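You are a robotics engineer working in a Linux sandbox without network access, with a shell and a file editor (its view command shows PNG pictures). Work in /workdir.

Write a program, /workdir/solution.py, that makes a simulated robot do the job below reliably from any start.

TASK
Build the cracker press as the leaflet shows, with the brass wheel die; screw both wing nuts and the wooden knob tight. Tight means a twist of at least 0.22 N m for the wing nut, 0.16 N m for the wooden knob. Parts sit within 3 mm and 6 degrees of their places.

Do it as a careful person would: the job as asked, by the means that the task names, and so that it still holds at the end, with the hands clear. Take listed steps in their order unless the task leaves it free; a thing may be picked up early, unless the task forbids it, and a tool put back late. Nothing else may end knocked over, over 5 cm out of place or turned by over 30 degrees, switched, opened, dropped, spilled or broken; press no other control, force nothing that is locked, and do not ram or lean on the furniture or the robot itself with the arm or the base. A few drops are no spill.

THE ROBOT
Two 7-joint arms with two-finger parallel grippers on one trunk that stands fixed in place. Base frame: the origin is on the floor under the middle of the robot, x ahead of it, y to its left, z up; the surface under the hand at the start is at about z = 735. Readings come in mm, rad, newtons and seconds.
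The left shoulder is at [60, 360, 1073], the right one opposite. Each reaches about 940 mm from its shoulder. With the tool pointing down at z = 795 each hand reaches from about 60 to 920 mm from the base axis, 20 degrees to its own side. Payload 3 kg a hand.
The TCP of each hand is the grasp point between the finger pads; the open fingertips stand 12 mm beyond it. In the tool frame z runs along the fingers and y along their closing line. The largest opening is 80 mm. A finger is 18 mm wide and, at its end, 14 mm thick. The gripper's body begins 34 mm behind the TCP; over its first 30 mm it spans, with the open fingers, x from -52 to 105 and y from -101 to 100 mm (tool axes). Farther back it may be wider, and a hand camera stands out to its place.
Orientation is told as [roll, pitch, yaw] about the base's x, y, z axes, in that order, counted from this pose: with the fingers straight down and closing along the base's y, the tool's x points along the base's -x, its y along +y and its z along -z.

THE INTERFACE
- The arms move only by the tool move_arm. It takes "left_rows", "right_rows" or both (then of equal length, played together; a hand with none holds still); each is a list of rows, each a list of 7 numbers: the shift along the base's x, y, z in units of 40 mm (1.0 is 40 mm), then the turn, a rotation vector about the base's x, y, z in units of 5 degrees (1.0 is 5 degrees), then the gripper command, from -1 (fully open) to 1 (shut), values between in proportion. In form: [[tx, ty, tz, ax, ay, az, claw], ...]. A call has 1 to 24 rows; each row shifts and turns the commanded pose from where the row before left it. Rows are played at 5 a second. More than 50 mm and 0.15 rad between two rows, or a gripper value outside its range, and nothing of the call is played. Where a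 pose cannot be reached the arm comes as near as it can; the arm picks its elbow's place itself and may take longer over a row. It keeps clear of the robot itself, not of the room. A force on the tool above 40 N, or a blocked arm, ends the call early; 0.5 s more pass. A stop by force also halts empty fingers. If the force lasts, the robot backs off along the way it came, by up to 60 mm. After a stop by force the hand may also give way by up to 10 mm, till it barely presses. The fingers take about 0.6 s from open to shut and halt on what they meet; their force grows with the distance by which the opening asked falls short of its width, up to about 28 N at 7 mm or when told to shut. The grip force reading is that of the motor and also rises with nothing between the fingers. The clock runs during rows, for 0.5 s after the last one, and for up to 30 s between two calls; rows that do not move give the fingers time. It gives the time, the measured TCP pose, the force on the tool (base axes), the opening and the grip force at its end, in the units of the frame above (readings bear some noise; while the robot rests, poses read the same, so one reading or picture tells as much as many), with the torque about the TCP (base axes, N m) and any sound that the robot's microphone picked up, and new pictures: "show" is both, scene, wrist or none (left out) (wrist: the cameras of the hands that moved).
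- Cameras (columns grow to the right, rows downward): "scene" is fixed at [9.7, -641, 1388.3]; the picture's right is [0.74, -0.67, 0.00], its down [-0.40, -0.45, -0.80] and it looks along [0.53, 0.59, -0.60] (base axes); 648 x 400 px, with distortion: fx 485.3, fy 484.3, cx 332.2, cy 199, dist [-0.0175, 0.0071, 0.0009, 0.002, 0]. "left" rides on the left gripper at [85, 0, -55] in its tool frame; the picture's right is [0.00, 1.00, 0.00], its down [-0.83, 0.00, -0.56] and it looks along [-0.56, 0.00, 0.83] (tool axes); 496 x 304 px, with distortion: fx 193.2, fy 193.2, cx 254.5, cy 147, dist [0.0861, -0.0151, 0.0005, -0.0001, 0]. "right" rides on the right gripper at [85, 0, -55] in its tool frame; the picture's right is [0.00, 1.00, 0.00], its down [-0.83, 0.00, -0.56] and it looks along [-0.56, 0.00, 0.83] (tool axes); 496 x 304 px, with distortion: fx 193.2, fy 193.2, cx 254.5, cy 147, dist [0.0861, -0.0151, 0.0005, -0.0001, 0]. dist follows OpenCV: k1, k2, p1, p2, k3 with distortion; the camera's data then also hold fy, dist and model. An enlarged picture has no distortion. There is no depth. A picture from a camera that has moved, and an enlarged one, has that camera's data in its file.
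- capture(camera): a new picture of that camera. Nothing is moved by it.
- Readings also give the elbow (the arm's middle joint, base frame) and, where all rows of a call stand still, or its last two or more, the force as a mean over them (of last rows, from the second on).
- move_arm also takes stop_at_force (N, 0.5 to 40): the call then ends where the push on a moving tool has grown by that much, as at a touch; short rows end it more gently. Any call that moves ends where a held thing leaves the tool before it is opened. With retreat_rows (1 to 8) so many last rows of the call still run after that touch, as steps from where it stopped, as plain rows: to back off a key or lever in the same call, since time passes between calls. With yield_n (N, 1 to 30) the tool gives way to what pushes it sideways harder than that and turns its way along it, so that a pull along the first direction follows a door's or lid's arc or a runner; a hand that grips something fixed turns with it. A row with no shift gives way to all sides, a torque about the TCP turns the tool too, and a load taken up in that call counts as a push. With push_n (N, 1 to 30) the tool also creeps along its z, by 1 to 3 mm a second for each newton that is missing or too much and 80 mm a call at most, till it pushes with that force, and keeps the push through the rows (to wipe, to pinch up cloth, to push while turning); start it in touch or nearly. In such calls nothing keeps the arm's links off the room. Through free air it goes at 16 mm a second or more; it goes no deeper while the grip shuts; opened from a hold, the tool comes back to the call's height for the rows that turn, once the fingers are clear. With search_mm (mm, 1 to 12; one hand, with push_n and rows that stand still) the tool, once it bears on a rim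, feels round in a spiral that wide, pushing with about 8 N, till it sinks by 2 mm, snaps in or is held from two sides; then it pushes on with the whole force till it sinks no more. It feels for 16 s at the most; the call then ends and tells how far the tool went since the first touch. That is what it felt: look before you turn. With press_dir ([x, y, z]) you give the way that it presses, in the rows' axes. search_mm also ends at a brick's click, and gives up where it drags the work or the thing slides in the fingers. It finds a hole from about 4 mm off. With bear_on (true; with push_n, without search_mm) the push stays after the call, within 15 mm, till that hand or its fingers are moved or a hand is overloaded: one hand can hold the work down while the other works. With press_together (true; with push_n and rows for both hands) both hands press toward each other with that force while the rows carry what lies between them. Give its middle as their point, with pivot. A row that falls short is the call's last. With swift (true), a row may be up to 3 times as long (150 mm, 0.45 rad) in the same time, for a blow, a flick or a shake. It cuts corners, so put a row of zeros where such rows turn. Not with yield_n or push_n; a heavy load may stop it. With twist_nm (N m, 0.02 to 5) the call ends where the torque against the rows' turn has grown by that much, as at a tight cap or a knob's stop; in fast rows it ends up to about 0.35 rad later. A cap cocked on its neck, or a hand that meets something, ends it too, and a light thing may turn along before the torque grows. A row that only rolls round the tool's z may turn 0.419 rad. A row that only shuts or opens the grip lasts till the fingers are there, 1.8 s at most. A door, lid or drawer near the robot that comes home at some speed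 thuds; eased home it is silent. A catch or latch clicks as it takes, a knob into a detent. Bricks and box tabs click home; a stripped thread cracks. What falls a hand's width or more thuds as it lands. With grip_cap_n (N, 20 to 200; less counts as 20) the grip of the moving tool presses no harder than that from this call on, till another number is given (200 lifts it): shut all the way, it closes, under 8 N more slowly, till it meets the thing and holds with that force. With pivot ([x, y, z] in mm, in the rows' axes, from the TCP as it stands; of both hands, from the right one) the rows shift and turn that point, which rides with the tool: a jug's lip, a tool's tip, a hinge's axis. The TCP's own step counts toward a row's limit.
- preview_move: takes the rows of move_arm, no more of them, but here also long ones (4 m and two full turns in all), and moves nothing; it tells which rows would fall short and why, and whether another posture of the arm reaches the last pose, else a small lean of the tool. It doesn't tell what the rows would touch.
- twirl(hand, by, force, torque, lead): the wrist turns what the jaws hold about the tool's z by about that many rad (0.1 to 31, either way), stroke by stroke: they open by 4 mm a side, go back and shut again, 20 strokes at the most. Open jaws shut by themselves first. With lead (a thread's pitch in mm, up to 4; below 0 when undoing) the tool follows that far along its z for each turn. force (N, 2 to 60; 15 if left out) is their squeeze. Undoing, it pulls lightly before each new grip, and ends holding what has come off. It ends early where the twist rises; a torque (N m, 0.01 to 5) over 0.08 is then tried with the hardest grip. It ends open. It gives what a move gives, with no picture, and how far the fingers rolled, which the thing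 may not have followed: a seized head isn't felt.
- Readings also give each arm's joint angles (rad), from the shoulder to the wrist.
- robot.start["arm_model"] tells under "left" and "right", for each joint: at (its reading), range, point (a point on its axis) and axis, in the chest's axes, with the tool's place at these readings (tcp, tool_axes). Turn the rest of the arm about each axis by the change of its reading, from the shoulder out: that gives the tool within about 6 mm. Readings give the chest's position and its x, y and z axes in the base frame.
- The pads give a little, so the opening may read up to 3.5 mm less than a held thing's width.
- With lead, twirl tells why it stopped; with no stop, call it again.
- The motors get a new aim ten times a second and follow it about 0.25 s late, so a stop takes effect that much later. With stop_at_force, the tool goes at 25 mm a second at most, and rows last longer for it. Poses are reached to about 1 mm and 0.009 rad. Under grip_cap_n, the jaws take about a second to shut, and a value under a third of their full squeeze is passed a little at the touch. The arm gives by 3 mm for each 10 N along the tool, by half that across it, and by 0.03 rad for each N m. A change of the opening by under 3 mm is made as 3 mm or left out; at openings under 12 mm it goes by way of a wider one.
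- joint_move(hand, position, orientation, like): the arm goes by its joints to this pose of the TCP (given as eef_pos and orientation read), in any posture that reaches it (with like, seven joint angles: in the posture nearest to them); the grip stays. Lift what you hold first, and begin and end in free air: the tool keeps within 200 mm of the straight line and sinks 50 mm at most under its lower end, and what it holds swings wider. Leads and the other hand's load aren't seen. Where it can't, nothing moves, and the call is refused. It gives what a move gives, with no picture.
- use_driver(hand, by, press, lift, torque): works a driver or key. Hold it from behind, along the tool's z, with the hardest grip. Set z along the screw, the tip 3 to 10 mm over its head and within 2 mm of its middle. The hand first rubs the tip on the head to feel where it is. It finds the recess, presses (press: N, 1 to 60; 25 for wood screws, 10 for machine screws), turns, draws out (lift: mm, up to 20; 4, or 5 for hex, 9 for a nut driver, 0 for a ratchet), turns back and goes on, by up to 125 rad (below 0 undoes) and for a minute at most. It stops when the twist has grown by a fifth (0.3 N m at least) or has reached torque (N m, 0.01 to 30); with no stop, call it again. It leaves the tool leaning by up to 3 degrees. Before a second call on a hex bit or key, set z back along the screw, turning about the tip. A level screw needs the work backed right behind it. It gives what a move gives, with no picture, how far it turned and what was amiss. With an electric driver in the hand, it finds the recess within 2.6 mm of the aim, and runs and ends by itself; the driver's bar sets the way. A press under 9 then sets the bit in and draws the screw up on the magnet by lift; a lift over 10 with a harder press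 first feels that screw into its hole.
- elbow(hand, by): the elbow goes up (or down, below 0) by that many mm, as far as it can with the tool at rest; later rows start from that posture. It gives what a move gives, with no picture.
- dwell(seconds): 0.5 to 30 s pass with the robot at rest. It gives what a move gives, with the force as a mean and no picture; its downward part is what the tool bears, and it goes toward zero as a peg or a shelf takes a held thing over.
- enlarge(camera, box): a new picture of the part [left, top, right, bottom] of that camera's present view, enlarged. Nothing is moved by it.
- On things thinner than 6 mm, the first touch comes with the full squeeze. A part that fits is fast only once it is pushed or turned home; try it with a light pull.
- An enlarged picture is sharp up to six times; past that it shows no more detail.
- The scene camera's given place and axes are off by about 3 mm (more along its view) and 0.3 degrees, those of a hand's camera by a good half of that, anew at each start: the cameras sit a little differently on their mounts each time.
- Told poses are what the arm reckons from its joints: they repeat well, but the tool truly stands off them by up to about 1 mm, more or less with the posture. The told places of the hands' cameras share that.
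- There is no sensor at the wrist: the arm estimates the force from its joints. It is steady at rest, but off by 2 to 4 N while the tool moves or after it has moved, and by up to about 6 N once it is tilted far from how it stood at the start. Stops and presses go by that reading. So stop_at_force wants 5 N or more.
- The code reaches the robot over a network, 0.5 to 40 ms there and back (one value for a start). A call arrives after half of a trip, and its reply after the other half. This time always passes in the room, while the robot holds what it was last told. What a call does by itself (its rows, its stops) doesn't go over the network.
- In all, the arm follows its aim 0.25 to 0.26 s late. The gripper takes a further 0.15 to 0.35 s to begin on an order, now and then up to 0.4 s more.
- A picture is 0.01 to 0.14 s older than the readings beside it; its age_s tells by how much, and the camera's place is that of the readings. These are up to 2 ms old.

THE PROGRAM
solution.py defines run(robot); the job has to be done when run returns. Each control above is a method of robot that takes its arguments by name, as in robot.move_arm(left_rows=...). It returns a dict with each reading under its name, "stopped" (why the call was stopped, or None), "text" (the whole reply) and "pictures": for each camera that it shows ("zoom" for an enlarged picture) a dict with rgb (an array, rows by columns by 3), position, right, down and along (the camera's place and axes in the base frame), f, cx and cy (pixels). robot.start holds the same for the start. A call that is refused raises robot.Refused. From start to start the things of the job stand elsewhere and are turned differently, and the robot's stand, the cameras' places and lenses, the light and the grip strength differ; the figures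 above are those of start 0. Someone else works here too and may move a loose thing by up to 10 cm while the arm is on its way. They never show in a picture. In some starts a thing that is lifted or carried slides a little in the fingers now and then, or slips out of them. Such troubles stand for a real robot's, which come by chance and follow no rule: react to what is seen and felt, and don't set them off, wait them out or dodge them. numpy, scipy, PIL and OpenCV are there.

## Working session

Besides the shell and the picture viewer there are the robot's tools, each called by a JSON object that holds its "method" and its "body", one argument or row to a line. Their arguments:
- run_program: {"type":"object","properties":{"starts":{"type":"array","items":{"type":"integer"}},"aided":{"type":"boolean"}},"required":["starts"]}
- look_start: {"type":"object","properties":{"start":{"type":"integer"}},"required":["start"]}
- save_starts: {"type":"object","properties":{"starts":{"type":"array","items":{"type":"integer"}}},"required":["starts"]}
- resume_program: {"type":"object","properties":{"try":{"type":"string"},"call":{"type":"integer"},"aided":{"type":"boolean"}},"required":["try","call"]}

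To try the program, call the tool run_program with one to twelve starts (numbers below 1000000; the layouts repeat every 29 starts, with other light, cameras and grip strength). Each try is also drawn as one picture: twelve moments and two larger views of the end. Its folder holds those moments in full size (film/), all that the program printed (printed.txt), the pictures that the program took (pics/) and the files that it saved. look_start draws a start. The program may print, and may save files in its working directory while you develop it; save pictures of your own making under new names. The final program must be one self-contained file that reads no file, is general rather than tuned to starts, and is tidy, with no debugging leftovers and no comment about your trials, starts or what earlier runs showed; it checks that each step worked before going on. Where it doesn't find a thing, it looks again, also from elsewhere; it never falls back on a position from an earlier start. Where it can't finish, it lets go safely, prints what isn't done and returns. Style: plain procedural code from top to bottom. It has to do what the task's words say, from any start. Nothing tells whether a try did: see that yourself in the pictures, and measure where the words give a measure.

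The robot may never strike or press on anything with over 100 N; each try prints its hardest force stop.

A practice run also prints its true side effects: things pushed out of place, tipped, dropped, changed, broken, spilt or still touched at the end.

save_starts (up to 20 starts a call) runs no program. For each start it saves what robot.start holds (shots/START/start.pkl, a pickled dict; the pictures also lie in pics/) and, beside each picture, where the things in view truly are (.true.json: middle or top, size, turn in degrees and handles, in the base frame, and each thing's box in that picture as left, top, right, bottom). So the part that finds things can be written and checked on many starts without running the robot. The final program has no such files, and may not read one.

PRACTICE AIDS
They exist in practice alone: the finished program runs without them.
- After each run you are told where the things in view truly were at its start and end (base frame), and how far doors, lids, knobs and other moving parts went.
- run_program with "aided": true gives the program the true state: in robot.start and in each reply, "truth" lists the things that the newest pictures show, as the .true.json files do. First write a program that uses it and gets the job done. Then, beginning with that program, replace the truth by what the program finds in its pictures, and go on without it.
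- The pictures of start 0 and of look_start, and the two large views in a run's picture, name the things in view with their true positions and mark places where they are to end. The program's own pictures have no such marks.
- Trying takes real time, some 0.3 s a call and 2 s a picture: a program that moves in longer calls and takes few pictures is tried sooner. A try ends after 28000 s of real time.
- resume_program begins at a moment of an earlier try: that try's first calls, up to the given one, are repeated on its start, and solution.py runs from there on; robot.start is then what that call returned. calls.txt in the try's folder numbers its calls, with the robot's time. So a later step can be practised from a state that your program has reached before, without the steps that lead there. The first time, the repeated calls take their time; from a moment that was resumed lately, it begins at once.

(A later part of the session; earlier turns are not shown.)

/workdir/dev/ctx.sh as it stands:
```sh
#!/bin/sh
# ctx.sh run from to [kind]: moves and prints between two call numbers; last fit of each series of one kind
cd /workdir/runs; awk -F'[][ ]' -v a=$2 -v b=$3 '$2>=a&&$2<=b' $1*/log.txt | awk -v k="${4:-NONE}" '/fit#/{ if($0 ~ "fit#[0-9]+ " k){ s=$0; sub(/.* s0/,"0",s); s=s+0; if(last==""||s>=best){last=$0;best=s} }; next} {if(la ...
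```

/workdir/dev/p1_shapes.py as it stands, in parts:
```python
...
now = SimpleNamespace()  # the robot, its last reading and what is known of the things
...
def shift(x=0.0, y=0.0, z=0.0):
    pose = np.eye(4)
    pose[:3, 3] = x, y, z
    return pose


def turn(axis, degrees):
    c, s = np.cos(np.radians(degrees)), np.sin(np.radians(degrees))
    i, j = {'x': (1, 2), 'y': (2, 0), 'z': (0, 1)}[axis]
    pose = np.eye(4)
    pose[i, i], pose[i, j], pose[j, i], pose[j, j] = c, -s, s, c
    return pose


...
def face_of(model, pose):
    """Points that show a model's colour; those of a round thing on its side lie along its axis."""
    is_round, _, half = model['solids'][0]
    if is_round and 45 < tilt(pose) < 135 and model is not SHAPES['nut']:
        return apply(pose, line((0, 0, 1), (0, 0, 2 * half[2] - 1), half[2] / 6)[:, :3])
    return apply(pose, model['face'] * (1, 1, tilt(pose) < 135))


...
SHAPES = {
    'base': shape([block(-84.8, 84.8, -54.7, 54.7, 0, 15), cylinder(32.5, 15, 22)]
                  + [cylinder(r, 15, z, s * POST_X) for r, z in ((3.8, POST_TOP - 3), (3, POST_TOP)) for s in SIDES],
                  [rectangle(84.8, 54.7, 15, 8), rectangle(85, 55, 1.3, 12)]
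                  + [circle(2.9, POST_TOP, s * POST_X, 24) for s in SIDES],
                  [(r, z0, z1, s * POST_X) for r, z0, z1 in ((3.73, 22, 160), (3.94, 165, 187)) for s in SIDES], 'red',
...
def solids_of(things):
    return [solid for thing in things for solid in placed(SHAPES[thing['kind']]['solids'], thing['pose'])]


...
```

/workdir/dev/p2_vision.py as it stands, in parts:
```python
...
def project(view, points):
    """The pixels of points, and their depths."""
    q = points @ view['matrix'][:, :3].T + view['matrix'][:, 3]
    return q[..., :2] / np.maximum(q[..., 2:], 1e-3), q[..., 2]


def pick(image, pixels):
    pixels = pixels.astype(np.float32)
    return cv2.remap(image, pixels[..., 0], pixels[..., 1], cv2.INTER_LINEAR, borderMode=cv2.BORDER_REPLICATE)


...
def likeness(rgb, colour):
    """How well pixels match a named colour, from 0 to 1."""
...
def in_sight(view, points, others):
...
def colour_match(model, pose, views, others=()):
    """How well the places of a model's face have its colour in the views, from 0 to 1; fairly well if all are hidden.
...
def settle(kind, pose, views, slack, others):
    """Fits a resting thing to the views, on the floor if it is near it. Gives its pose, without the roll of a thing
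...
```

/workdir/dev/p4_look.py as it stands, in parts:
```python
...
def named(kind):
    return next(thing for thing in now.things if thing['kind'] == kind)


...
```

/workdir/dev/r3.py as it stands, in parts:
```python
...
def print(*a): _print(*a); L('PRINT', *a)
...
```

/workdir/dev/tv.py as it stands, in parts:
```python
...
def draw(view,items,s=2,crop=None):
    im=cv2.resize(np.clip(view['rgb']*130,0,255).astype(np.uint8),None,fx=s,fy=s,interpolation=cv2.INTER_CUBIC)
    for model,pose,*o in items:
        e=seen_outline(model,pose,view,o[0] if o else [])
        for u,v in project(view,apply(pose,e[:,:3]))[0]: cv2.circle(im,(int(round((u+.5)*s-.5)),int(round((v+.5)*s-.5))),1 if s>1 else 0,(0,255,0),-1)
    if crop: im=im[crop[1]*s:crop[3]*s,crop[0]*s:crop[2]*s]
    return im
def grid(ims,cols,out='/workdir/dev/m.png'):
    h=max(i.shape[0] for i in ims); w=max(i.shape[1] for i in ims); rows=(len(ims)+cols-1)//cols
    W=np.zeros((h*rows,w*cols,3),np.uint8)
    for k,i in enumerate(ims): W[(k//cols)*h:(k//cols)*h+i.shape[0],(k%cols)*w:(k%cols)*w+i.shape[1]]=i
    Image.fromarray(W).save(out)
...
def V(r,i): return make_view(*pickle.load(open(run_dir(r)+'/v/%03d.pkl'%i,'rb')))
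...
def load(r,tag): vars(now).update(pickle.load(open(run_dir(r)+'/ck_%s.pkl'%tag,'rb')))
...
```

{"method": "run_program", "body": {
  "starts": [77,30,32,44,75,76,31,38],
  "aided": true
}}

```text
start 77: the program ran to its end; ended at 1045 s after 630 calls; force stops 0; side effects: none; picture: runs/033_start77/film.png
truly, at the start (base frame, mm): press base middle [624.0, 57.0, 830.0], turned 112.0 degrees; steel drip dish middle [852.0, 383.0, 744.0], turned -159.0 degrees; short black spacer middle [571.0, 203.0, 758.0], turned 93.0 degrees; long white spacer middle [700.0, 255.0, 786.0], turned -90.0 degrees; short black spacer middle [538.0, 362.0, 764.0], turned 166.0 degrees; long white spacer middle [760.0, 255.0, 786.0], turned -90.0 degrees; die holder middle [635.0, 375.0, 761.0], turned -90.0 degrees; red top plate middle [735.0, 375.0, 755.0], turned -90.0 degrees; brass wheel die middle [630.0, -234.0, 752.0], turned -84.0 degrees; press barrel middle [710.0, -182.0, 781.0], turned -159.0 degrees; plunger middle [707.0, -253.0, 811.0], turned -122.0 degrees; blue stop ring middle [581.0, -269.0, 748.0], turned -79.0 degrees; wing nut middle [547.0, -218.0, 749.0], turned -50.0 degrees; wing nut middle [501.0, -272.0, 743.0], turned -9.0 degrees; wooden knob middle [624.0, -336.0, 761.0], turned -75.0 degrees; steel ribbon die middle [622.0, -157.0, 752.0], turned -84.0 degrees
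truly, at the end (base frame, mm): press base middle [626.0, 54.0, 830.0], turned 112.0 degrees; steel drip dish middle [626.0, 54.0, 762.0], turned 63.0 degrees; long white spacer middle [647.0, 2.0, 852.0], turned -128.0 degrees; short black spacer middle [647.0, 2.0, 776.0], turned 133.0 degrees; die holder middle [626.0, 54.0, 811.0], turned -68.0 degrees; red top plate middle [626.0, 53.0, 903.0], turned -68.0 degrees; plunger middle [626.0, 53.0, 887.0], turned -68.0 degrees; blue stop ring middle [626.0, 53.0, 916.0], turned -56.0 degrees; wing nut middle [605.0, 105.0, 920.0], turned 136.0 degrees; wooden knob middle [626.0, 53.0, 965.0], turned 51.0 degrees; press parts tray middle [655.0, 340.0, 747.0], turned -90.0 degrees; press fittings tray middle [650.0, -232.0, 741.0], turned -84.0 degrees; steel ribbon die middle [622.0, -157.0, 752.0], turned -84.0 degrees
nut: the nut is not between the fingers
nut: the nut is not between the fingers

start 30: the program ran to its end; ended at 1023 s after 610 calls; force stops 0; side effects: none; picture: runs/033_start30/film.png
truly, at the start (base frame, mm): press base middle [517.0, -72.0, 830.0], turned 35.0 degrees; steel drip dish middle [470.0, 115.0, 750.0], turned -90.0 degrees; short black spacer middle [395.0, 271.0, 758.0], turned -25.0 degrees; long white spacer middle [600.0, 105.0, 786.0], turned -90.0 degrees; short black spacer middle [444.0, 229.0, 764.0], turned 96.0 degrees; long white spacer middle [660.0, 105.0, 786.0], turned -90.0 degrees; die holder middle [535.0, 225.0, 761.0], turned -90.0 degrees; red top plate middle [711.0, 218.0, 749.0], turned 28.0 degrees; brass wheel die middle [531.0, -372.0, 752.0], turned -98.0 degrees; press barrel middle [617.0, -294.0, 781.0], turned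 16.0 degrees; plunger middle [428.0, -430.0, 811.0], turned -70.0 degrees; blue stop ring middle [588.0, -453.0, 748.0], turned 43.0 degrees; wing nut middle [428.0, -203.0, 743.0], turned -50.0 degrees; wing nut middle [469.0, -344.0, 749.0], turned 161.0 degrees; wooden knob middle [518.0, -468.0, 761.0], turned -113.0 degrees; steel ribbon die middle [542.0, -294.0, 752.0], turned -98.0 degrees
truly, at the end (base frame, mm): press base middle [519.0, -74.0, 830.0], turned 33.0 degrees; steel drip dish middle [519.0, -75.0, 762.0], turned -77.0 degrees; short black spacer middle [472.0, -106.0, 776.0], turned -58.0 degrees; long white spacer middle [472.0, -106.0, 852.0], turned -102.0 degrees; short black spacer middle [566.0, -44.0, 776.0], turned 74.0 degrees; long white spacer middle [567.0, -44.0, 852.0], turned -96.0 degrees; die holder middle [519.0, -75.0, 811.0], turned -147.0 degrees; red top plate middle [519.0, -74.0, 903.0], turned -146.0 degrees; press barrel middle [519.0, -74.0, 857.0], turned 39.0 degrees; plunger middle [519.0, -74.0, 887.0], turned -56.0 degrees; blue stop ring middle [520.0, -75.0, 916.0], turned 81.0 degrees; wing nut middle [566.0, -44.0, 920.0], turned -59.0 degrees; wing nut middle [473.0, -105.0, 920.0], turned -47.0 degrees; wooden knob middle [519.0, -74.0, 965.0], turned 24.0 degrees; press fittings tray middle [551.0, -374.0, 741.0], turned -98.0 degrees; steel ribbon die middle [542.0, -294.0, 752.0], turned -98.0 degrees
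nut: the nut slipped out of the fingers
nut: the nut is not where it was

start 32: the program ran to its end; ended at 932 s after 581 calls; force stops 0; side effects: none; picture: runs/033_start32/film.png
truly, at the start (base frame, mm): press base middle [663.0, -17.0, 830.0], turned 3.0 degrees; steel drip dish middle [573.0, 211.0, 750.0], turned -89.0 degrees; short black spacer middle [731.0, 391.0, 764.0], turned 179.0 degrees; long white spacer middle [703.0, 203.0, 786.0], turned -89.0 degrees; short black spacer middle [701.0, 321.0, 764.0], turned 145.0 degrees; long white spacer middle [763.0, 204.0, 786.0], turned -89.0 degrees; die holder middle [636.0, 322.0, 761.0], turned -89.0 degrees; red top plate middle [786.0, 323.0, 750.0], turned 90.0 degrees; brass wheel die middle [625.0, -270.0, 752.0], turned -81.0 degrees; press barrel middle [688.0, -208.0, 781.0], turned -5.0 degrees; plunger middle [721.0, -288.0, 811.0], turned -103.0 degrees; blue stop ring middle [560.0, -356.0, 748.0], turned -81.0 degrees; wing nut middle [506.0, -179.0, 749.0], turned -109.0 degrees; wing nut middle [534.0, -250.0, 749.0], turned 78.0 degrees; wooden knob middle [685.0, -368.0, 761.0], turned 102.0 degrees; steel ribbon die middle [613.0, -193.0, 752.0], turned -81.0 degrees
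truly, at the end (base frame, mm): press base middle [663.0, -18.0, 830.0], turned 3.0 degrees; steel drip dish middle [662.0, -17.0, 762.0], turned -91.0 degrees; short black spacer middle [719.0, -15.0, 776.0], turned 147.0 degrees; long white spacer middle [607.0, -21.0, 852.0], turned -66.0 degrees; short black spacer middle [606.0, -21.0, 776.0], turned 108.0 degrees; long white spacer middle [719.0, -15.0, 852.0], turned -71.0 degrees; die holder middle [663.0, -18.0, 811.0], turned -178.0 degrees; red top plate middle [663.0, -18.0, 903.0], turned -178.0 degrees; press barrel middle [662.0, -18.0, 857.0], turned -18.0 degrees; plunger middle [663.0, -18.0, 887.0], turned -87.0 degrees; blue stop ring middle [663.0, -18.0, 916.0], turned -54.0 degrees; wing nut middle [607.0, -20.0, 920.0], turned -50.0 degrees; wing nut middle [719.0, -15.0, 920.0], turned 119.0 degrees; wooden knob middle [663.0, -18.0, 965.0], turned -138.0 degrees; press parts tray middle [656.0, 287.0, 747.0], turned -89.0 degrees; press fittings tray middle [645.0, -267.0, 741.0], turned -81.0 degrees

start 44: the program ran to its end; ended at 49 s after 36 calls; force stops 0; side effects: none; picture: runs/033_start44/film.png
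truly, at the start (base frame, mm): press base middle [738.0, -6.0, 830.0], turned 84.0 degrees; steel drip dish middle [598.0, 214.0, 750.0], turned -148.0 degrees; short black spacer middle [543.0, 358.0, 758.0], turned 106.0 degrees; long white spacer middle [750.0, 155.0, 786.0], turned -90.0 degrees; short black spacer middle [710.0, 178.0, 764.0], turned -69.0 degrees; long white spacer middle [810.0, 155.0, 786.0], turned -90.0 degrees; die holder middle [685.0, 275.0, 761.0], turned -90.0 degrees; red top plate middle [785.0, 275.0, 755.0], turned -90.0 degrees; brass wheel die middle [664.0, -336.0, 752.0], turned -94.0 degrees; press barrel middle [769.0, -269.0, 781.0], turned -94.0 degrees; plunger middle [763.0, -349.0, 811.0], turned -94.0 degrees; blue stop ring middle [617.0, -401.0, 748.0], turned -66.0 degrees; wing nut middle [592.0, -252.0, 751.0], turned -94.0 degrees; wing nut middle [668.0, -435.0, 749.0], turned 75.0 degrees; wooden knob middle [740.0, -439.0, 761.0], turned -47.0 degrees; steel ribbon die middle [670.0, -258.0, 752.0], turned -94.0 degrees
truly, at the end (base frame, mm): press base middle [738.0, -6.0, 830.0], turned 84.0 degrees; steel drip dish middle [598.0, 214.0, 750.0], turned -148.0 degrees; short black spacer middle [543.0, 358.0, 758.0], turned 106.0 degrees; long white spacer middle [750.0, 155.0, 786.0], turned -90.0 degrees; short black spacer middle [710.0, 178.0, 764.0], turned -69.0 degrees; long white spacer middle [810.0, 155.0, 786.0], turned -90.0 degrees; die holder middle [685.0, 275.0, 761.0], turned -90.0 degrees; red top plate middle [785.0, 275.0, 755.0], turned -90.0 degrees; brass wheel die middle [664.0, -336.0, 752.0], turned -94.0 degrees; press barrel middle [769.0, -269.0, 781.0], turned -94.0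 degrees; plunger middle [763.0, -349.0, 811.0], turned -94.0 degrees; blue stop ring middle [617.0, -401.0, 748.0], turned -66.0 degrees; wing nut middle [592.0, -252.0, 751.0], turned -94.0 degrees; wing nut middle [668.0, -435.0, 749.0], turned 75.0 degrees; wooden knob middle [740.0, -439.0, 761.0], turned -47.0 degrees; steel ribbon die middle [670.0, -258.0, 752.0], turned -94.0 degrees
Traceback (most recent call last):
  File "solution.py", line 1817, in steps_from
    take_stock(); checkpoint('stock'); bring_base_near(); checkpoint('base')
    ~~~~~~~~~~^^
  File "solution.py", line 928, in take_stock
    raise Setback(f'the {kind} is not to be found')
<run_path>.Setback: the right tray is not to be found

start 75: the program ran to its end; ended at 2456 s after 907 calls; force stops 0; side effects: none; picture: runs/033_start75/film.png
truly, at the start (base frame, mm): press base middle [569.0, -7.0, 830.0], turned -144.0 degrees; steel drip dish middle [447.0, 234.0, 750.0], turned 134.0 degrees; short black spacer middle [392.0, 372.0, 758.0], turned -144.0 degrees; long white spacer middle [600.0, 205.0, 786.0], turned -90.0 degrees; short black spacer middle [511.0, 187.0, 764.0], turned -109.0 degrees; long white spacer middle [660.0, 205.0, 786.0], turned -90.0 degrees; die holder middle [535.0, 325.0, 761.0], turned -90.0 degrees; red top plate middle [704.0, 315.0, 750.0], turned -22.0 degrees; brass wheel die middle [488.0, -266.0, 752.0], turned -95.0 degrees; press barrel middle [613.0, -196.0, 781.0], turned 15.0 degrees; plunger middle [556.0, -363.0, 811.0], turned -100.0 degrees; blue stop ring middle [557.0, -262.0, 748.0], turned -4.0 degrees; wing nut middle [400.0, -172.0, 749.0], turned 10.0 degrees; wing nut middle [403.0, -242.0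, 749.0], turned 122.0 degrees; wooden knob middle [491.0, -344.0, 761.0], turned -95.0 degrees; press parts tray middle [555.0, 290.0, 747.0], turned -90.0 degrees
truly, at the end (base frame, mm): press base middle [574.0, -1.0, 830.0], turned -146.0 degrees; steel drip dish middle [574.0, 0.0, 762.0], turned 27.0 degrees; short black spacer middle [527.0, -31.0, 776.0], turned 174.0 degrees; long white spacer middle [527.0, -32.0, 852.0], turned -137.0 degrees; short black spacer middle [621.0, 30.0, 776.0], turned -145.0 degrees; long white spacer middle [620.0, 30.0, 852.0], turned -131.0 degrees; die holder middle [573.0, -1.0, 811.0], turned -146.0 degrees; red top plate middle [573.0, -1.0, 903.0], turned -146.0 degrees; press barrel middle [573.0, -1.0, 857.0], turned 33.0 degrees; plunger middle [574.0, 0.0, 887.0], turned -146.0 degrees; blue stop ring middle [557.0, -262.0, 748.0], turned -4.0 degrees; wing nut middle [620.0, 30.0, 925.0], turned 28.0 degrees; wing nut middle [527.0, -32.0, 920.0], turned -46.0 degrees; wooden knob middle [491.0, -344.0, 761.0], turned -95.0 degrees; press parts tray middle [555.0, 290.0, 747.0], turned -90.0 degrees; press fittings tray middle [508.0, -267.0, 741.0], turned -95.0 degrees
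nut: the nut is not where it was
nut: the nut could not be turned: the pose is out of its reach
nut: the left hand was stopped: the pose is out of its reach
nut: the nut cannot be taken
nut: no nut is to be found
nut: no nut is to be found
nut: no nut is to be found
nut: no nut is to be found
nut: no nut is to be found
NOT DONE 11

start 76: the program ran to its end; ended at 1021 s after 616 calls; force stops 0; side effects: none; picture: runs/033_start76/film.png
truly, at the start (base frame, mm): press base middle [625.0, 16.0, 830.0], turned -172.0 degrees; steel drip dish middle [558.0, 156.0, 750.0], turned -96.0 degrees; short black spacer middle [503.0, 366.0, 758.0], turned -133.0 degrees; long white spacer middle [700.0, 155.0, 786.0], turned -90.0 degrees; short black spacer middle [707.0, 244.0, 764.0], turned 61.0 degrees; long white spacer middle [760.0, 155.0, 786.0], turned -90.0 degrees; die holder middle [635.0, 275.0, 761.0], turned -90.0 degrees; red top plate middle [818.0, 257.0, 749.0], turned -156.0 degrees; brass wheel die middle [598.0, -332.0, 752.0], turned -86.0 degrees; press barrel middle [687.0, -265.0, 781.0], turned -92.0 degrees; plunger middle [669.0, -389.0, 811.0], turned 60.0 degrees; blue stop ring middle [554.0, -403.0, 748.0], turned -21.0 degrees; wing nut middle [515.0, -260.0, 751.0], turned -86.0 degrees; wing nut middle [657.0, -172.0, 743.0], turned -38.0 degrees; wooden knob middle [510.0, -340.0, 761.0], turned 97.0 degrees; press parts tray middle [655.0, 240.0, 747.0], turned -90.0 degrees
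truly, at the end (base frame, mm): press base middle [625.0, 16.0, 830.0], turned -171.0 degrees; steel drip dish middle [624.0, 16.0, 762.0], turned -148.0 degrees; short black spacer middle [570.0, 8.0, 776.0], turned -168.0 degrees; long white spacer middle [570.0, 8.0, 852.0], turned -56.0 degrees; short black spacer middle [681.0, 25.0, 776.0], turned 39.0 degrees; long white spacer middle [680.0, 25.0, 852.0], turned -62.0 degrees; die holder middle [625.0, 16.0, 811.0], turned -171.0 degrees; red top plate middle [625.0, 16.0, 903.0], turned 9.0 degrees; press barrel middle [625.0, 16.0, 857.0], turned -94.0 degrees; plunger middle [625.0, 16.0, 887.0], turned 100.0 degrees; blue stop ring middle [625.0, 16.0, 916.0], turned 34.0 degrees; wing nut middle [569.0, 8.0, 920.0], turned -47.0 degrees; wing nut middle [680.0, 25.0, 920.0], turned -48.0 degrees; wooden knob middle [625.0, 16.0, 965.0], turned -145.0 degrees; press fittings tray middle [618.0, -331.0, 741.0], turned -86.0 degrees; steel ribbon die middle [592.0, -255.0, 752.0], turned -86.0 degrees
holder: the holder slipped out of the fingers
ring: the ring slipped out of the fingers

start 31: the program ran to its end; ended at 993 s after 601 calls; force stops 0; side effects: none; picture: runs/033_start31/film.png
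truly, at the start (base frame, mm): press base middle [701.0, -71.0, 830.0], turned 168.0 degrees; steel drip dish middle [623.0, 99.0, 750.0], turned -88.0 degrees; short black spacer middle [581.0, 284.0, 764.0], turned -13.0 degrees; long white spacer middle [753.0, 93.0, 786.0], turned -88.0 degrees; short black spacer middle [774.0, 217.0, 764.0], turned 104.0 degrees; long white spacer middle [813.0, 96.0, 786.0], turned -88.0 degrees; die holder middle [684.0, 211.0, 761.0], turned -88.0 degrees; red top plate middle [879.0, 213.0, 747.0], turned -51.0 degrees; brass wheel die middle [661.0, -375.0, 752.0], turned -82.0 degrees; press barrel middle [730.0, -305.0, 781.0], turned -178.0 degrees; plunger middle [724.0, -396.0, 811.0], turned 108.0 degrees; blue stop ring middle [595.0, -461.0, 748.0], turned -82.0 degrees; wing nut middle [546.0, -225.0, 743.0], turned 115.0 degrees; wing nut middle [583.0, -382.0, 751.0], turned -82.0 degrees; wooden knob middle [708.0, -477.0, 761.0], turned 96.0 degrees; steel ribbon die middle [650.0, -298.0, 752.0], turned -82.0 degrees
truly, at the end (base frame, mm): press base middle [652.0, -43.0, 830.0], turned 167.0 degrees; steel drip dish middle [652.0, -43.0, 762.0], turned -1.0 degrees; short black spacer middle [706.0, -56.0, 776.0], turned -42.0 degrees; long white spacer middle [706.0, -56.0, 852.0], turned -76.0 degrees; short black spacer middle [597.0, -30.0, 776.0], turned 77.0 degrees; long white spacer middle [597.0, -30.0, 852.0], turned -126.0 degrees; die holder middle [652.0, -43.0, 811.0], turned -13.0 degrees; red top plate middle [651.0, -43.0, 903.0], turned -13.0 degrees; press barrel middle [651.0, -43.0, 857.0], turned 164.0 degrees; plunger middle [651.0, -43.0, 887.0], turned 168.0 degrees;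 blue stop ring middle [651.0, -43.0, 916.0], turned -60.0 degrees; wing nut middle [597.0, -31.0, 920.0], turned -57.0 degrees; wing nut middle [706.0, -56.0, 920.0], turned -51.0 degrees; wooden knob middle [651.0, -43.0, 965.0], turned -135.0 degrees; steel ribbon die middle [650.0, -298.0, 752.0], turned -82.0 degrees; press fittings tray middle [681.0, -372.0, 741.0], turned -82.0 degrees

start 38: the program ran to its end; ended at 834 s after 529 calls; force stops 0; side effects: none; picture: runs/033_start38/film.png
truly, at the start (base frame, mm): press base middle [476.0, 73.0, 830.0], turned -65.0 degrees; steel drip dish middle [457.0, 268.0, 750.0], turned -58.0 degrees; short black spacer middle [427.0, 389.0, 764.0], turned 158.0 degrees; long white spacer middle [602.0, 239.0, 786.0], turned -88.0 degrees; short black spacer middle [553.0, 254.0, 764.0], turned -37.0 degrees; long white spacer middle [662.0, 241.0, 786.0], turned -88.0 degrees; die holder middle [570.0, 367.0, 761.0], turned 126.0 degrees; red top plate middle [725.0, 366.0, 747.0], turned -109.0 degrees; brass wheel die middle [514.0, -228.0, 752.0], turned -87.0 degrees; press barrel middle [610.0, -148.0, 781.0], turned -87.0 degrees; plunger middle [603.0, -263.0, 811.0], turned -171.0 degrees; blue stop ring middle [428.0, -338.0, 748.0], turned 96.0 degrees; wing nut middle [432.0, -154.0, 751.0], turned -87.0 degrees; wing nut middle [436.0, -227.0, 751.0], turned -87.0 degrees; wooden knob middle [526.0, -335.0, 761.0], turned 86.0 degrees; press parts tray middle [554.0, 322.0, 747.0], turned -88.0 degrees
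truly, at the end (base frame, mm): press base middle [476.0, 72.0, 830.0], turned -64.0 degrees; steel drip dish middle [476.0, 72.0, 762.0], turned -132.0 degrees; short black spacer middle [500.0, 22.0, 776.0], turned 118.0 degrees; long white spacer middle [500.0, 22.0, 852.0], turned -117.0 degrees; short black spacer middle [452.0, 123.0, 776.0], turned 56.0 degrees; long white spacer middle [452.0, 123.0, 852.0], turned -127.0 degrees; die holder middle [476.0, 72.0, 811.0], turned 116.0 degrees; red top plate middle [476.0, 72.0, 903.0], turned -64.0 degrees; press barrel middle [476.0, 72.0, 857.0], turned -71.0 degrees; plunger middle [476.0, 72.0, 887.0], turned -154.0 degrees; blue stop ring middle [477.0, 71.0, 916.0], turned 136.0 degrees; wing nut middle [500.0, 22.0, 920.0], turned -52.0 degrees; wing nut middle [452.0, 123.0, 920.0], turned -36.0 degrees; wooden knob middle [476.0, 72.0, 965.0], turned -143.0 degrees; press parts tray middle [554.0, 322.0, 747.0], turned -88.0 degrees; press fittings tray middle [534.0, -227.0, 741.0], turned -87.0 degrees
```

```bash
cd /workdir/runs; cat 033_start44/log.txt | cut -c1-170 | tail -40; echo; grep -n "PRINT\|checkpoint" 033_start75/log.txt | cut -c1-150
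```

```text
[1 2s]    mv l 7 (429.8 299.2 1039.8 y-0.1 t11.9) w80.1 F [ 0.   0.4 -1. ] Mz-0.04 q7 9   
[3 2s] fit#0 fingers [1] (-0.1 0.7 -0.4 h0.0 t0.0) moved [ 2.9  0.7 -0.4] s0.97 
[3 2s] fit#1 fingers [1] (-0.1 0.7 -0.4 h0.0 t0.0) moved [-0.1  0.7 -0.4] s0.97 
[3 2s] fit#2 fingers [1] (-0.1 0.7 -0.4 h0.0 t0.0) moved [-3.1  0.7 -0.4] s0.97 
[5 4s]    mv r 5 (429.6 -300.3 1039.5 y-0.0 t11.9) w80.1 F [ 1.   0.2 -0.6] Mz0.08 q7 7   
[7 4s] fit#3 fingers [3] (-0.7 -0.8 2.2 h-0.0 t0.0) moved [ 2.3 -0.8  2.2] s0.93 
[7 4s] fit#4 fingers [3] (-0.7 -0.8 2.2 h-0.0 t0.0) moved [-0.7 -0.8  2.2] s0.92 
[7 4s] fit#5 fingers [3] (-0.7 -0.8 2.2 h-0.0 t0.0) moved [-3.7 -0.8  2.2] s0.92 
[9 6s]    mv l 6 (519.3 169.9 1039.7 y0.2 t15.0) w80.1 F [ 1.3 -0.1  0.7] Mz0.04 q7 19   
[11 8s]    mv r 6 (520.0 -170.0 1039.6 y-0.0 t14.9) w80.1 F [ 1.5 -1.2  0.3] Mz0.09 q7 19   
[13 10s]    mv l 8 (609.6 390.9 1039.7 y-0.1 t15.0) w80.1 F [-0.3  0.9 -0.2] Mz0.02 q7 -4   
[15 12s]    mv r 8 (610.1 -390.8 1040.1 y-0.0 t14.9) w80.1 F [ 0.3 -0.3 -1.5] Mz0.03 q7 -3   
[17 14s]    mv l 8 (720.1 219.8 1039.9 y0.2 t12.2) w80.1 F [0.2 0.4 0.2] Mz-0.12 q7 10   
[19 17s]    mv r 8 (719.6 -219.8 1040.4 y-0.2 t11.9) w80.1 F [ 0.9 -1.5 -0.3] Mz0.03 q7 12   
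[20 17s] find leaflet (888.9 -48.3 742.0 h-4.8 t0.0) s0.62
[20 17s] find base (737.1 -5.5 735.2 h84.4 t0.0) s0.64
[20 17s] find left tray (703.9 239.8 735.0 h-90.3 t0.0) s0.32
[20 17s] find right tray (682.7 -337.3 735.0 h-94.2 t0.0) s0.17
[21 32s]    mv l 7 (720.1 379.8 1040.7 y-0.0 t12.0) w80.1 F [0.5 0.9 0.6] Mz-0.02 q7 -3   
[23 35s]    mv r 7 (719.6 -379.2 1040.1 y-0.0 t12.1) w80.1 F [ 0.3  0.1 -0.4] Mz0.11 q7 -2   
[25 37s]    mv l 8 (640.5 169.0 1040.1 y-0.0 t12.0) w80.1 F [0.7 0.5 0.8] Mz-0.02 q7 16   
[27 39s]    mv r 8 (640.0 -170.1 1040.4 y-0.0 t12.1) w80.1 F [ 0.6 -0.3 -0.1] Mz0.17 q7 17   
[29 42s]    mv l 8 (540.1 380.6 1040.2 y0.0 t10.1) w80.1 F [0.6 0.6 0.8] Mz-0.03 q7 -2   
[31 44s]    mv r 8 (540.1 -380.2 1039.6 y0.3 t10.3) w80.1 F [ 1.6  0.3 -1.9] Mz0.20 q7 -2   
[33 46s]    mv l 9 (400.1 180.0 1039.6 y-0.1 t7.9) w80.1 F [ 1.1 -0.3  1.2] Mz-0.07 q7 22   
[35 48s]    mv r 9 (399.6 -179.4 1039.4 y-0.1 t7.9) w80.1 F [ 1.8 -0.1  0.2] Mz0.16 q7 20   
[36 48s] find right tray (682.8 -337.0 735.0 h-94.2 t0.0) s0.16
[36 48s] find right tray (683.2 -336.5 735.0 h-94.1 t0.0) s0.16
[36 48s] ==== checkpoint fail real 154

34:[20 17s] ==== checkpoint stock real 146
35:[20 17s] ==== checkpoint base real 146
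90:[43 81s] ==== checkpoint 0 real 266
141:[65 110s] ==== checkpoint 1 real 340
192:[89 146s] ==== checkpoint 2 real 438
258:[114 185s] ==== checkpoint 3 real 533
326:[137 219s] ==== checkpoint 4 real 606
373:[159 247s] ==== checkpoint 5 real 685
430:[182 278s] ==== checkpoint 6 real 747
480:[206 311s] ==== checkpoint 7 real 813
523:[229 342s] ==== checkpoint 8 real 875
566:[253 375s] ==== checkpoint 9 real 964
754:[354 549s] ==== checkpoint 10 real 1391
853:[390 620s] PRINT nut: the nut is not where it was
1034:[465 775s] PRINT nut: the nut could not be turned: the pose is out of its reach
1037:[467 779s] PRINT nut: the left hand was stopped: the pose is out of its reach
1336:[547 1087s] PRINT nut: the nut cannot be taken
1647:[619 1376s] PRINT nut: no nut is to be found
1961:[692 1649s] PRINT nut: no nut is to be found
2273:[763 1914s] PRINT nut: no nut is to be found
2584:[834 2179s] PRINT nut: no nut is to be found
2896:[906 2451s] PRINT nut: no nut is to be found
2897:[906 2451s] PRINT NOT DONE 11
2898:[906 2451s] ==== checkpoint fail real 5587
```

```bash
cd /workdir/dev; cat > t2.py <<'EOF'
from tv import *
r='033_start44'; load(r,'fail')
print(now.wood)
views=[V(r,i) for i in (2,4,5,6,7,8,9,10)]
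known=now.things
for kind,pose in (('left tray',named('left tray')['pose']),('right tray',shift(682.7,-337.3,735)@turn('z',-94.2))):
    others=solids_of([t for t in known if t['kind']!=kind])
    p,s=settle(kind,pose,views,6,others); print(kind,s,colour_match(SHAPES[kind],p,views,others))
    pts=face_of(SHAPES[kind],p)
    for v in views:
        seen=pts[in_sight(v,pts,others)]
        if len(seen):
            rgb=pick(v['rgb'],project(v,seen)[0][None])[0]; l=np.log(rgb+.04)
            print('  ',len(seen),np.median(l[:,0]-l[:,2]).round(2),np.median(2*l[:,1]-l[:,0]-l[:,2]).round(2),np.median(rgb.mean(1)).round(2),likeness(rgb,'slate').mean().round(2))
grid([draw(v,[],1) for v in views[:6]],2)
EOF
python t2.py; grep -h "find .* tray" ../runs/03[0-3]*/log.txt | awk '{print $4,$NF}' | sort | awk '{a[$1]=a[$1]" "$2} END{for(k in a)print k,a[k]}'; ./ctx.sh 033_start75 354 480 nut 190
```

```text
{'left': array([159., 141., 115.]), 'right': array([118., 108.,  94.])}
left tray 0.6044937365611275 0.5345387
   44 -0.08 -0.04 0.96 0.67
   20 0.03 -0.01 1.16 0.23
   41 -0.06 -0.05 0.95 0.64
   27 0.05 -0.01 1.11 0.12
   40 -0.07 -0.04 0.84 0.71
   46 -0.05 -0.05 1.13 0.67
   17 0.05 -0.01 1.18 0.16
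right tray 0.527858280213813 0.3145465
   15 -0.13 -0.03 0.82 0.93
   46 0.01 -0.0 0.89 0.27
   23 -0.13 -0.04 0.76 0.81
   38 0.02 -0.0 0.85 0.25
   46 0.07 -0.0 0.81 0.12
   4 -0.13 -0.03 0.81 1.0
   39 0.06 0.0 0.72 0.07
left  s0.32 s0.38 s0.38 s0.39 s0.39 s0.40 s0.40 s0.40 s0.42 s0.42 s0.42 s0.42 s0.42 s0.44 s0.47 s0.47 s0.48 s0.48 s0.49 s0.49
right  s0.16 s0.16 s0.17 s0.30 s0.34 s0.36 s0.39 s0.40 s0.41 s0.41 s0.42 s0.44 s0.44 s0.44 s0.45 s0.45 s0.46 s0.46 s0.47 s0.47 s0.47 s0.54
[354 549s] fit#465 nut [112] (523.1 -40.4 908.8 h135.2 t0.0) moved [-1.1  0.5 -0.2] s0.79 err [ 0.1  0.6 -0.7] yaw -45 tilt 0
[354 549s] look_at_seat -> ('(523.1 -40.4 908.8 h135.2 t0.0)', (0.63)) cpu 0.3
[354 549s] ==== checkpoint 10 real 1391
[354 549s] plan_put right -> (6, '(412.4 -59.1 743.3 h-30.0 t89.7)') cpu 2.1
[354 549s] plan_shift -> ('right', '(0.0 15.0 6.1 y90.0 t89.7)', 16, False) cpu 2.6
[355 554s]    mv r 8 (401.8 -168.2 915.0 y96.1 t0.2) w27.9 q7 -67   
[356 554s] fit#473 nut [113] (401.8 -161.8 749.2 h6.1 t89.5) moved [0.2 0.7 0. ] s0.66 err [-0.1 -0.2  0.3] yaw 10 tilt 90
[357 556s]    mv r 9 (402.0 -168.5 795.2 y96.1 t0.0) w27.9 q7 -66   
[358 556s] fit#487 nut [114] (400.8 -161.8 749.2 h8.4 t90.1) moved [-0.2 -0.6 -0. ] s0.81 err [-0.6 -0.2  0.2] yaw 10 tilt 90
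[359 559s]    mv r 3 (401.5 -167.6 775.9 y97.9 t0.1) w27.9 q7 -67   
[360 560s]    mv r 3 (401.6 -167.9 764.2 y98.4 t0.3) w27.9 q7 -68 {7.0}  
[361 561s]    mv r 1 (401.8 -167.7 764.7 y98.4 t0.3) w14.1 q7 -68   
[362 562s]    mv r 4 (401.4 -168.1 794.0 y98.4 t0.2) w14.1 q7 -68 {25}  
[363 562s] fit#488 nut [115] (400.5 -162.9 779.6 h8.7 t89.0) moved [ 0.7  0.1 -1.1] s0.90 err [ 0.1 -1.3  0.7] yaw 9 tilt 90
[363 562s] plan_put right -> (6, '(412.4 -59.1 743.3 h-29.7 t88.9)') cpu 2.5
[364 568s]    mv r 13 (410.0 -63.4 923.5 y59.9 t0.1) w14.1 q7 -20   
[365 572s]    mv r 13 (409.8 -63.4 788.3 y59.9 t0.1) w14.1 q7 -13   
[366 573s]    mv r 6 (410.3 -63.2 765.7 y59.9 t0.1) w14.1 q7 -12 {7.0}  
[367 575s]    mv r 5 (410.4 -63.4 758.7 y59.9 t0.4) w14.1 q7 -13 {7.0}  
[368 576s]    mv r 1 (410.5 -63.6 758.7 y59.9 t0.4) w26.0 q7 -13   
[369 578s]    mv r 6 (409.9 -63.2 796.5 y59.9 t0.4) w26.0 q7 -14   
[369 578s] plan_put right -> ((6.2), '(407.2 -68.2 739.0 h60.0 t14.0)') cpu 0.4
[369 578s] plan_shift -> ('right', '(0.0 6.9 12.2 y90.0 t64.0)', 37, True) cpu 1.1
[370 582s]    mv r 10 (406.6 -69.5 914.1 y60.4 t24.9) w50.1 q7 -72   
[371 582s] fit#491 nut [116] (413.7 -62.2 744.5 h-31.8 t88.9) moved [ 2.7 -2.1  1.2] s0.62 err [-0.8 -3.2  1.7] yaw -30 tilt 90
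[372 584s]    mv r 9 (407.5 -71.7 789.7 y58.1 t24.7) w50.1 q7 -136   
[373 584s] fit#510 nut [117] (415.1 -60.8 743.3 h-31.6 t88.7) moved [-0.  0. -0.] s0.85 err [ 0.7 -1.7  0.5] yaw -30 tilt 90
[374 586s]    mv r 3 (408.1 -71.5 769.2 y58.1 t24.7) w50.1 q7 -141   
[375 587s]    mv r 4 (407.9 -71.8 750.5 y58.6 t24.7) w50.1 q7 -144 {7.0}  
[376 589s]    mv r 1 (407.9 -71.8 750.5 y58.6 t24.7) w35.6 q7 -144   
[377 591s]    mv r 4 (407.8 -71.2 781.0 y58.7 t24.7) w35.6 q7 -138 {25}  
[378 591s] fit#511 nut [118] (413.8 -61.1 775.1 h-31.4 t90.1) moved [ 0.3  0.1 -1.4] s0.66 err [-0.6 -3.1  1.1] yaw -30 tilt 90
[378 591s] plan_put right -> ((6.2), '(407.2 -68.2 739.3 h60.0 t16.0)') cpu 0.5
[379 596s]    mv r 23 (405.0 -66.2 917.3 y150.1 t49.4) w35.6 q7 -40   
[380 600s]    mv r 13 (404.5 -67.1 783.2 y150.1 t49.5) w35.6 q7 -21   
[381 601s]    mv r 6 (405.1 -66.5 760.8 y150.0 t49.5) w35.6 q7 -19 {7.0}  
[382 603s]    mv r 5 (405.4 -66.3 752.0 y149.9 t49.3) w35.6 q7 -18 {7.0}  
[383 604s]    mv r 1 (405.3 -66.3 752.0 y149.9 t49.3) w47.6 q7 -18   
[384 605s]    mv r 6 (405.0 -66.8 791.1 y149.9 t49.2) w47.6 q7 -22   
[385 611s]    mv r 24 (452.0 -380.3 986.4 y20.7 t6.5) w47.6 q7 -18   
[386 612s]    mv r 4 (460.4 -430.2 1030.6 y-0.0 t0.2) w47.6 q7 -6   
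[387 617s]    mv l 18 (406.3 -68.0 936.6 y-120.4 t0.2) w30.0 q7 -67   
[388 617s] fit#513 nut [119] (406.2 -72.3 735.0 h60.8 t0.0) moved [-0.7  0.   0. ] s0.33 err [-0.8 -6.3  0.5] yaw 46 tilt 0
[388 617s] find nut (422.5 -66.1 743.3 h-105.7 t89.9) s0.17
[389 620s]    mv l 10 (407.0 -68.4 794.3 y-120.3 t0.2) w30.0 q7 -62   
[390 620s] fit#519 nut [119, 120] (408.3 -69.3 735.4 h60.9 t0.0) moved [-0.5 -1.5  0.4] s0.15 err [ -7.7 -73.3   0.9] yaw 43 tilt 0
[390 620s] PRINT nut: the nut is not where it was
[391 622s]    mv l 1 (406.9 -68.3 794.0 y-120.3 t0.2) w41.9 q7 -62   
[392 623s]    mv l 6 (406.2 -68.7 834.6 y-120.3 t0.2) w41.9 q7 -63   
[393 628s]    mv l 23 (459.2 430.1 1030.6 y0.2 t0.3) w41.9 q7 -5   
[394 632s]    mv r 12 (373.6 -44.0 1020.0 y-34.7 t15.1) w79.7 q7 62   
[396 635s]    mv r 12 (376.2 -93.3 1019.8 y40.0 t15.2) w79.7 q7 -3   
[398 638s]    mv r 13 (423.5 -104.9 1019.9 y114.9 t15.1) w79.7 q7 -68   
[399 638s] fit#529 nut [121, 122, 123] (616.7 24.6 909.1 h33.9 t0.0) moved [1.4 0.3 0.1] s0.48 err [93.7 65.6 -0.4] yaw -45 tilt 0
[399 638s] look_at_seat -> ('(616.7 24.6 909.1 h33.9 t0.0)', (0.0)) cpu 0.6
[399 638s] find nut (416.8 3.8 735.0 h38.2 t0.0) s0.48
[399 638s] find nut (683.8 45.7 762.2 h-77.3 t90.0) s0.07
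[399 638s] find nut (505.5 -49.3 922.5 h-155.6 t89.5) s0.04
[399 638s] find nut (639.0 -31.6 815.2 h20.9 t90.0) s0.10
[399 638s] fit#544 nut [121, 122, 123] (617.3 24.8 921.1 h30.7 t0.0) moved [ 2.  -0.7  0.1] s0.45 err [94.3 65.8 11.6] yaw -45 tilt 0
[399 638s] find_anyhow -> ('(416.8 3.8 735.0 h38.2 t0.0)', (0.482369052123829)) cpu 9.8
[400 652s]    mv r 18 (460.3 -430.1 1029.8 y0.2 t0.2) w79.7 q7 -8   
[401 657s]    mv l 19 (436.8 38.7 1020.1 y-120.0 t15.0) w79.9 q7 -66   
[403 660s]    mv l 13 (389.0 32.0 1020.2 y-45.0 t15.0) w79.9 q7 -0   
[405 663s]    mv l 13 (382.0 -15.9 1019.6 y30.2 t14.8) w79.9 q7 65   
[406 663s] fit#558 nut [124, 125, 126] (615.3 24.3 909.0 h-164.4 t0.0) moved [0. 0. 0.] s0.00 err [92.3 65.3 -0.5] yaw -45 tilt 0
[406 663s] look_at_seat -> ('(615.3 24.3 909.0 h35.6 t0.0)', 0.0) cpu 0.1
[406 663s] find nut (414.9 3.6 735.0 h44.0 t0.0) s0.43
[406 663s] find nut None s0.00
[406 663s] find nut None s0.00
[406 663s] find nut None s0.00
[406 663s] fit#570 nut [124, 125, 126] (615.3 24.3 921.0 h-174.4 t0.0) moved [0. 0. 0.] s0.00 err [92.3 65.3 11.5] yaw -45 tilt 0
[406 663s] find_anyhow -> ('(414.9 3.6 735.0 h44.0 t0.0)', (0.4301367996502039)) cpu 3.4
[406 663s] plan_put right -> ((6.1), '(407.2 6.8 735.0 h135.0 t0.0)') cpu 0.3
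[406 663s] plan_shift -> ('right', '(0.0 0.0 17.0 y-0.0 t8.0)', 17, True) cpu 0.6
[407 670s]    mv l 14 (460.1 430.3 1030.0 y-0.1 t0.3) w79.9 q7 -3   
[408 675s]    mv r 15 (415.0 5.2 935.5 y44.0 t7.9) w29.7 q7 4   
[409 675s] fit#576 nut [127] (416.1 2.5 735.0 h41.9 t0.0) moved [-0.  -0.1 -0. ] s0.56 err [ 0.1 -1.5  0.5] yaw 43 tilt 0
[410 678s]    mv r 10 (414.7 3.4 794.4 y44.0 t7.9) w29.7 q7 19   
[411 678s] fit#592 nut [128] (416.0 3.0 735.0 h42.4 t0.0) moved [0.3 0.  0. ] s0.72 err [ 0.  -1.   0.5] yaw 43 tilt 0
[412 680s]    mv r 3 (415.8 3.7 773.4 y42.3 t8.1) w29.7 q7 22   
[413 682s]    mv r 5 (415.6 2.7 752.1 y42.4 t8.2) w29.7 q7 23 {7.0}  
[414 683s]    mv r 1 (415.6 2.8 751.9 y42.4 t8.2) w16.0 q7 23   
[415 684s]    mv r 4 (415.6 2.7 782.1 y42.4 t8.1) w16.0 q7 21 {25}  
[416 684s] fit#601 nut [129] (417.1 4.1 765.1 h42.5 t0.5) moved [-1.6  0.1  0.3] s0.86 err [ 1.   0.1 -0.4] yaw 43 tilt 0
[416 684s] plan_put right -> ((6.1), '(407.2 6.8 735.0 h135.0 t0.0)') cpu 0.2
[417 690s]    mv r 21 (409.2 5.0 918.3 y134.8 t7.5) w16.0 q7 -96   
[418 693s]    mv r 13 (409.0 5.3 782.9 y134.8 t7.4) w16.0 q7 -90   
[419 694s]    mv r 6 (409.8 5.4 760.4 y135.3 t7.9) w16.0 q7 -91 {7.0}  
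[420 696s]    mv r 5 (409.2 5.1 751.9 y134.8 t7.9) w16.0 q7 -90 {7.0}  
[421 697s]    mv r 1 (409.3 5.1 751.9 y134.8 t7.9) w28.0 q7 -90   
[422 698s]    mv r 6 (408.7 5.1 792.1 y134.8 t7.9) w28.0 q7 -91   
[423 704s]    mv r 24 (457.4 -407.2 1030.1 y7.1 t0.3) w28.0 q7 -18   
[424 705s]    mv r 2 (460.3 -430.0 1029.9 y0.1 t0.3) w28.0 q7 -14   
[425 709s]    mv l 14 (406.9 6.4 912.3 y-44.8 t0.2) w30.2 q7 2   
[426 709s] fit#602 nut [130] (404.7 9.0 732.2 h134.7 t0.0) moved [ 3.4  0.2 -2.8] s0.46 err [-3.3  2.  -2.3] yaw 135 tilt 0
[426 709s] find nut (403.9 9.9 735.0 h134.6 t0.0) s0.30
[427 712s]    mv l 9 (404.0 9.8 794.2 y-45.3 t0.1) w30.2 q7 3   
[428 712s] fit#616 nut [131] (407.5 6.7 735.1 h135.1 t0.0) moved [-3.5  0.1  0.1] s0.69 err [-0.5 -0.3  0.6] yaw 135 tilt 0
[429 714s]    mv l 3 (404.5 9.7 774.1 y-44.8 t0.2) w30.2 q7 4   
[430 715s]    mv l 5 (404.2 9.8 752.4 y-44.8 t0.2) w30.2 q7 4 {7.0}  
[431 716s]    mv l 1 (404.1 9.9 752.2 y-44.8 t0.2) w16.0 q7 4   
[432 718s]    mv l 4 (404.6 10.1 782.2 y-44.8 t0.2) w16.0 q7 4 {25}  
[433 722s]    mv l 15 (632.7 -5.9 989.9 y-61.1 t0.3) w16.0 q7 -28   
[436 725s]    mv l 12 (649.5 33.4 963.2 y13.5 t0.1) w16.0 q7 39   
[439 725s] fit#631 nut [134, 136] (650.7 33.8 948.6 h-166.6 t2.2) moved [-1.1  0.1 -2.6] s0.66 err [-3.9 -1.1  2.1] yaw -167 tilt 0
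[440 727s]    mv l 6 (612.9 24.0 952.9 y14.1 t2.2) w16.0 q7 44   
[442 728s]    mv l 2 (612.7 24.2 945.3 y14.5 t2.4) w16.0 q7 44   
[443 730s]    mv l 7 (613.3 24.4 941.2 y14.5 t2.4) w16.0 q7 44 {12} STOP the force on the tool changed by as much as was asked; the commanded p 
[444 736s]    mv l 2 (608.9 23.4 933.1 y14.4 t2.7) w16.0 q7 44 {'push_n': 8, 'search_mm': 4} STOP it sank and bears again, or is held from two sides; the commanded pose 
[444 736s] 
[445 738s]    mv l 8 (615.8 26.7 933.4 y-166.3 t3.4) w16.0 q7 -125 {'twist_nm': 0.5, 'push_n': 6}  
[446 740s]    mv l 1 (616.8 28.0 932.2 y-166.3 t3.4) w44.0 q7 -125   
[447 742s]    mv l 8 (609.1 23.0 929.0 y14.1 t4.1) w44.0 q7 46   
[448 743s]    mv l 1 (610.4 23.9 935.0 y13.5 t0.2) w44.0 q7 43   
[449 744s]    mv l 1 (610.2 25.6 934.8 y13.7 t0.3) w36.5 q7 43   
[450 747s]    mv l 8 (617.0 27.8 934.2 y-166.3 t0.4) w36.5 q7 -126 {'twist_nm': 0.5, 'push_n': 6}  
[451 749s]    mv l 1 (616.8 27.5 935.0 y-166.3 t0.4) w44.5 q7 -126   
[452 751s]    mv l 8 (611.2 24.3 931.3 y13.9 t0.9) w44.5 q7 45   
[453 752s]    mv l 1 (610.2 23.5 933.8 y13.5 t0.4) w44.5 q7 44   
[454 753s]    mv l 1 (610.2 26.5 933.9 y13.6 t0.4) w36.5 q7 43   
[455 756s]    mv l 8 (617.2 27.8 934.6 y-166.1 t0.6) w36.5 q7 -125 {'twist_nm': 0.5, 'push_n': 6}  
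[456 758s]    mv l 1 (619.1 29.5 933.1 y-166.1 t0.6) w44.5 q7 -125   
[457 760s]    mv l 8 (610.2 23.6 930.8 y13.9 t1.0) w44.7 q7 45   
[458 761s]    mv l 1 (610.4 23.7 933.2 y13.5 t0.2) w44.5 q7 44   
[459 763s]    mv l 1 (609.3 25.9 932.9 y13.4 t0.1) w15.7 q7 44   
[460 765s]    mv l 8 (617.6 27.7 937.6 y-166.1 t0.6) w15.7 q7 -125 {'twist_nm': 0.5}  
[461 767s]    mv l 1 (620.0 29.8 935.3 y-165.8 t0.9) w43.7 q7 -125   
[462 770s]    mv l 8 (610.7 24.4 933.2 y13.6 t1.5) w44.0 q7 45   
[463 770s]    mv l 1 (610.6 23.9 933.0 y13.4 t0.2) w44.2 q7 44   
[464 772s]    mv l 1 (608.3 23.1 930.9 y13.3 t0.2) w3.4 q7 44   
[465 775s]    mv l 8 (623.6 27.2 946.6 y-166.0 t2.0) w3.4 q7 -125 {'twist_nm': 0.5}  
[465 775s] PRINT nut: the nut could not be turned: the pose is out of its reach
[466 777s]    mv l 1 (626.0 28.8 945.1 y-165.6 t2.3) w15.4 q7 -124   
[467 779s]    mv l 6 (610.7 23.5 973.0 y-166.4 t0.2) w15.4 q7 -126   
[467 779s] PRINT nut: the left hand was stopped: the pose is out of its reach
[468 780s]    mv l 1 (610.7 23.5 973.0 y-166.5 t0.3) w27.4 q7 -126   
[469 782s]    mv l 6 (610.1 23.4 1013.0 y-166.5 t0.2) w27.4 q7 -127   
[470 785s]    mv l 11 (622.0 62.5 1020.1 y-106.5 t14.6) w79.8 q7 -65   
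[472 788s]    mv l 13 (577.1 44.8 1020.1 y-31.5 t14.8) w79.8 q7 2   
[474 792s]    mv l 13 (582.6 -4.0 1020.1 y43.3 t15.1) w79.8 q7 68   
[475 792s] fit#634 nut [138, 139, 140] (614.1 25.8 909.0 h34.1 t0.0) moved [0.  1.3 0. ] s0.17 err [-13.9 -11.2  -5.5] yaw 29 tilt 0
[475 792s] look_at_seat -> ('(614.1 25.8 909.0 h34.1 t0.0)', (0.03)) cpu 1.0
[475 792s] find nut (539.8 -125.1 739.1 h12.3 t0.0) s0.09
[475 792s] find nut (512.3 15.6 752.8 h138.7 t0.0) s0.10
[475 792s] find nut (626.8 35.9 913.0 h28.9 t0.0) s0.44
[475 792s] find nut (632.0 -25.0 811.0 h174.8 t90.1) s0.07
[475 792s] fit#649 nut [138, 139, 140] (615.7 22.7 920.8 h40.6 t0.0) moved [ 0.2 -2.5 -0.2] s0.20 err [-12.3 -14.3   6.3] yaw 29 tilt 0
[475 792s] find_anyhow -> ('(626.8 35.9 913.0 h28.9 t0.0)', (0.43695612849276394)) cpu 14.7
[476 811s]    mv l 22 (636.6 74.3 1020.2 y-104.7 t15.1) w79.8 q7 -64   
[478 814s]    mv l 12 (591.4 54.6 1020.2 y-29.6 t14.9) w79.8 q7 3   
[480 817s]    mv l 12 (599.2 6.9 1019.9 y45.4 t15.1) w79.8 q7 69   
```

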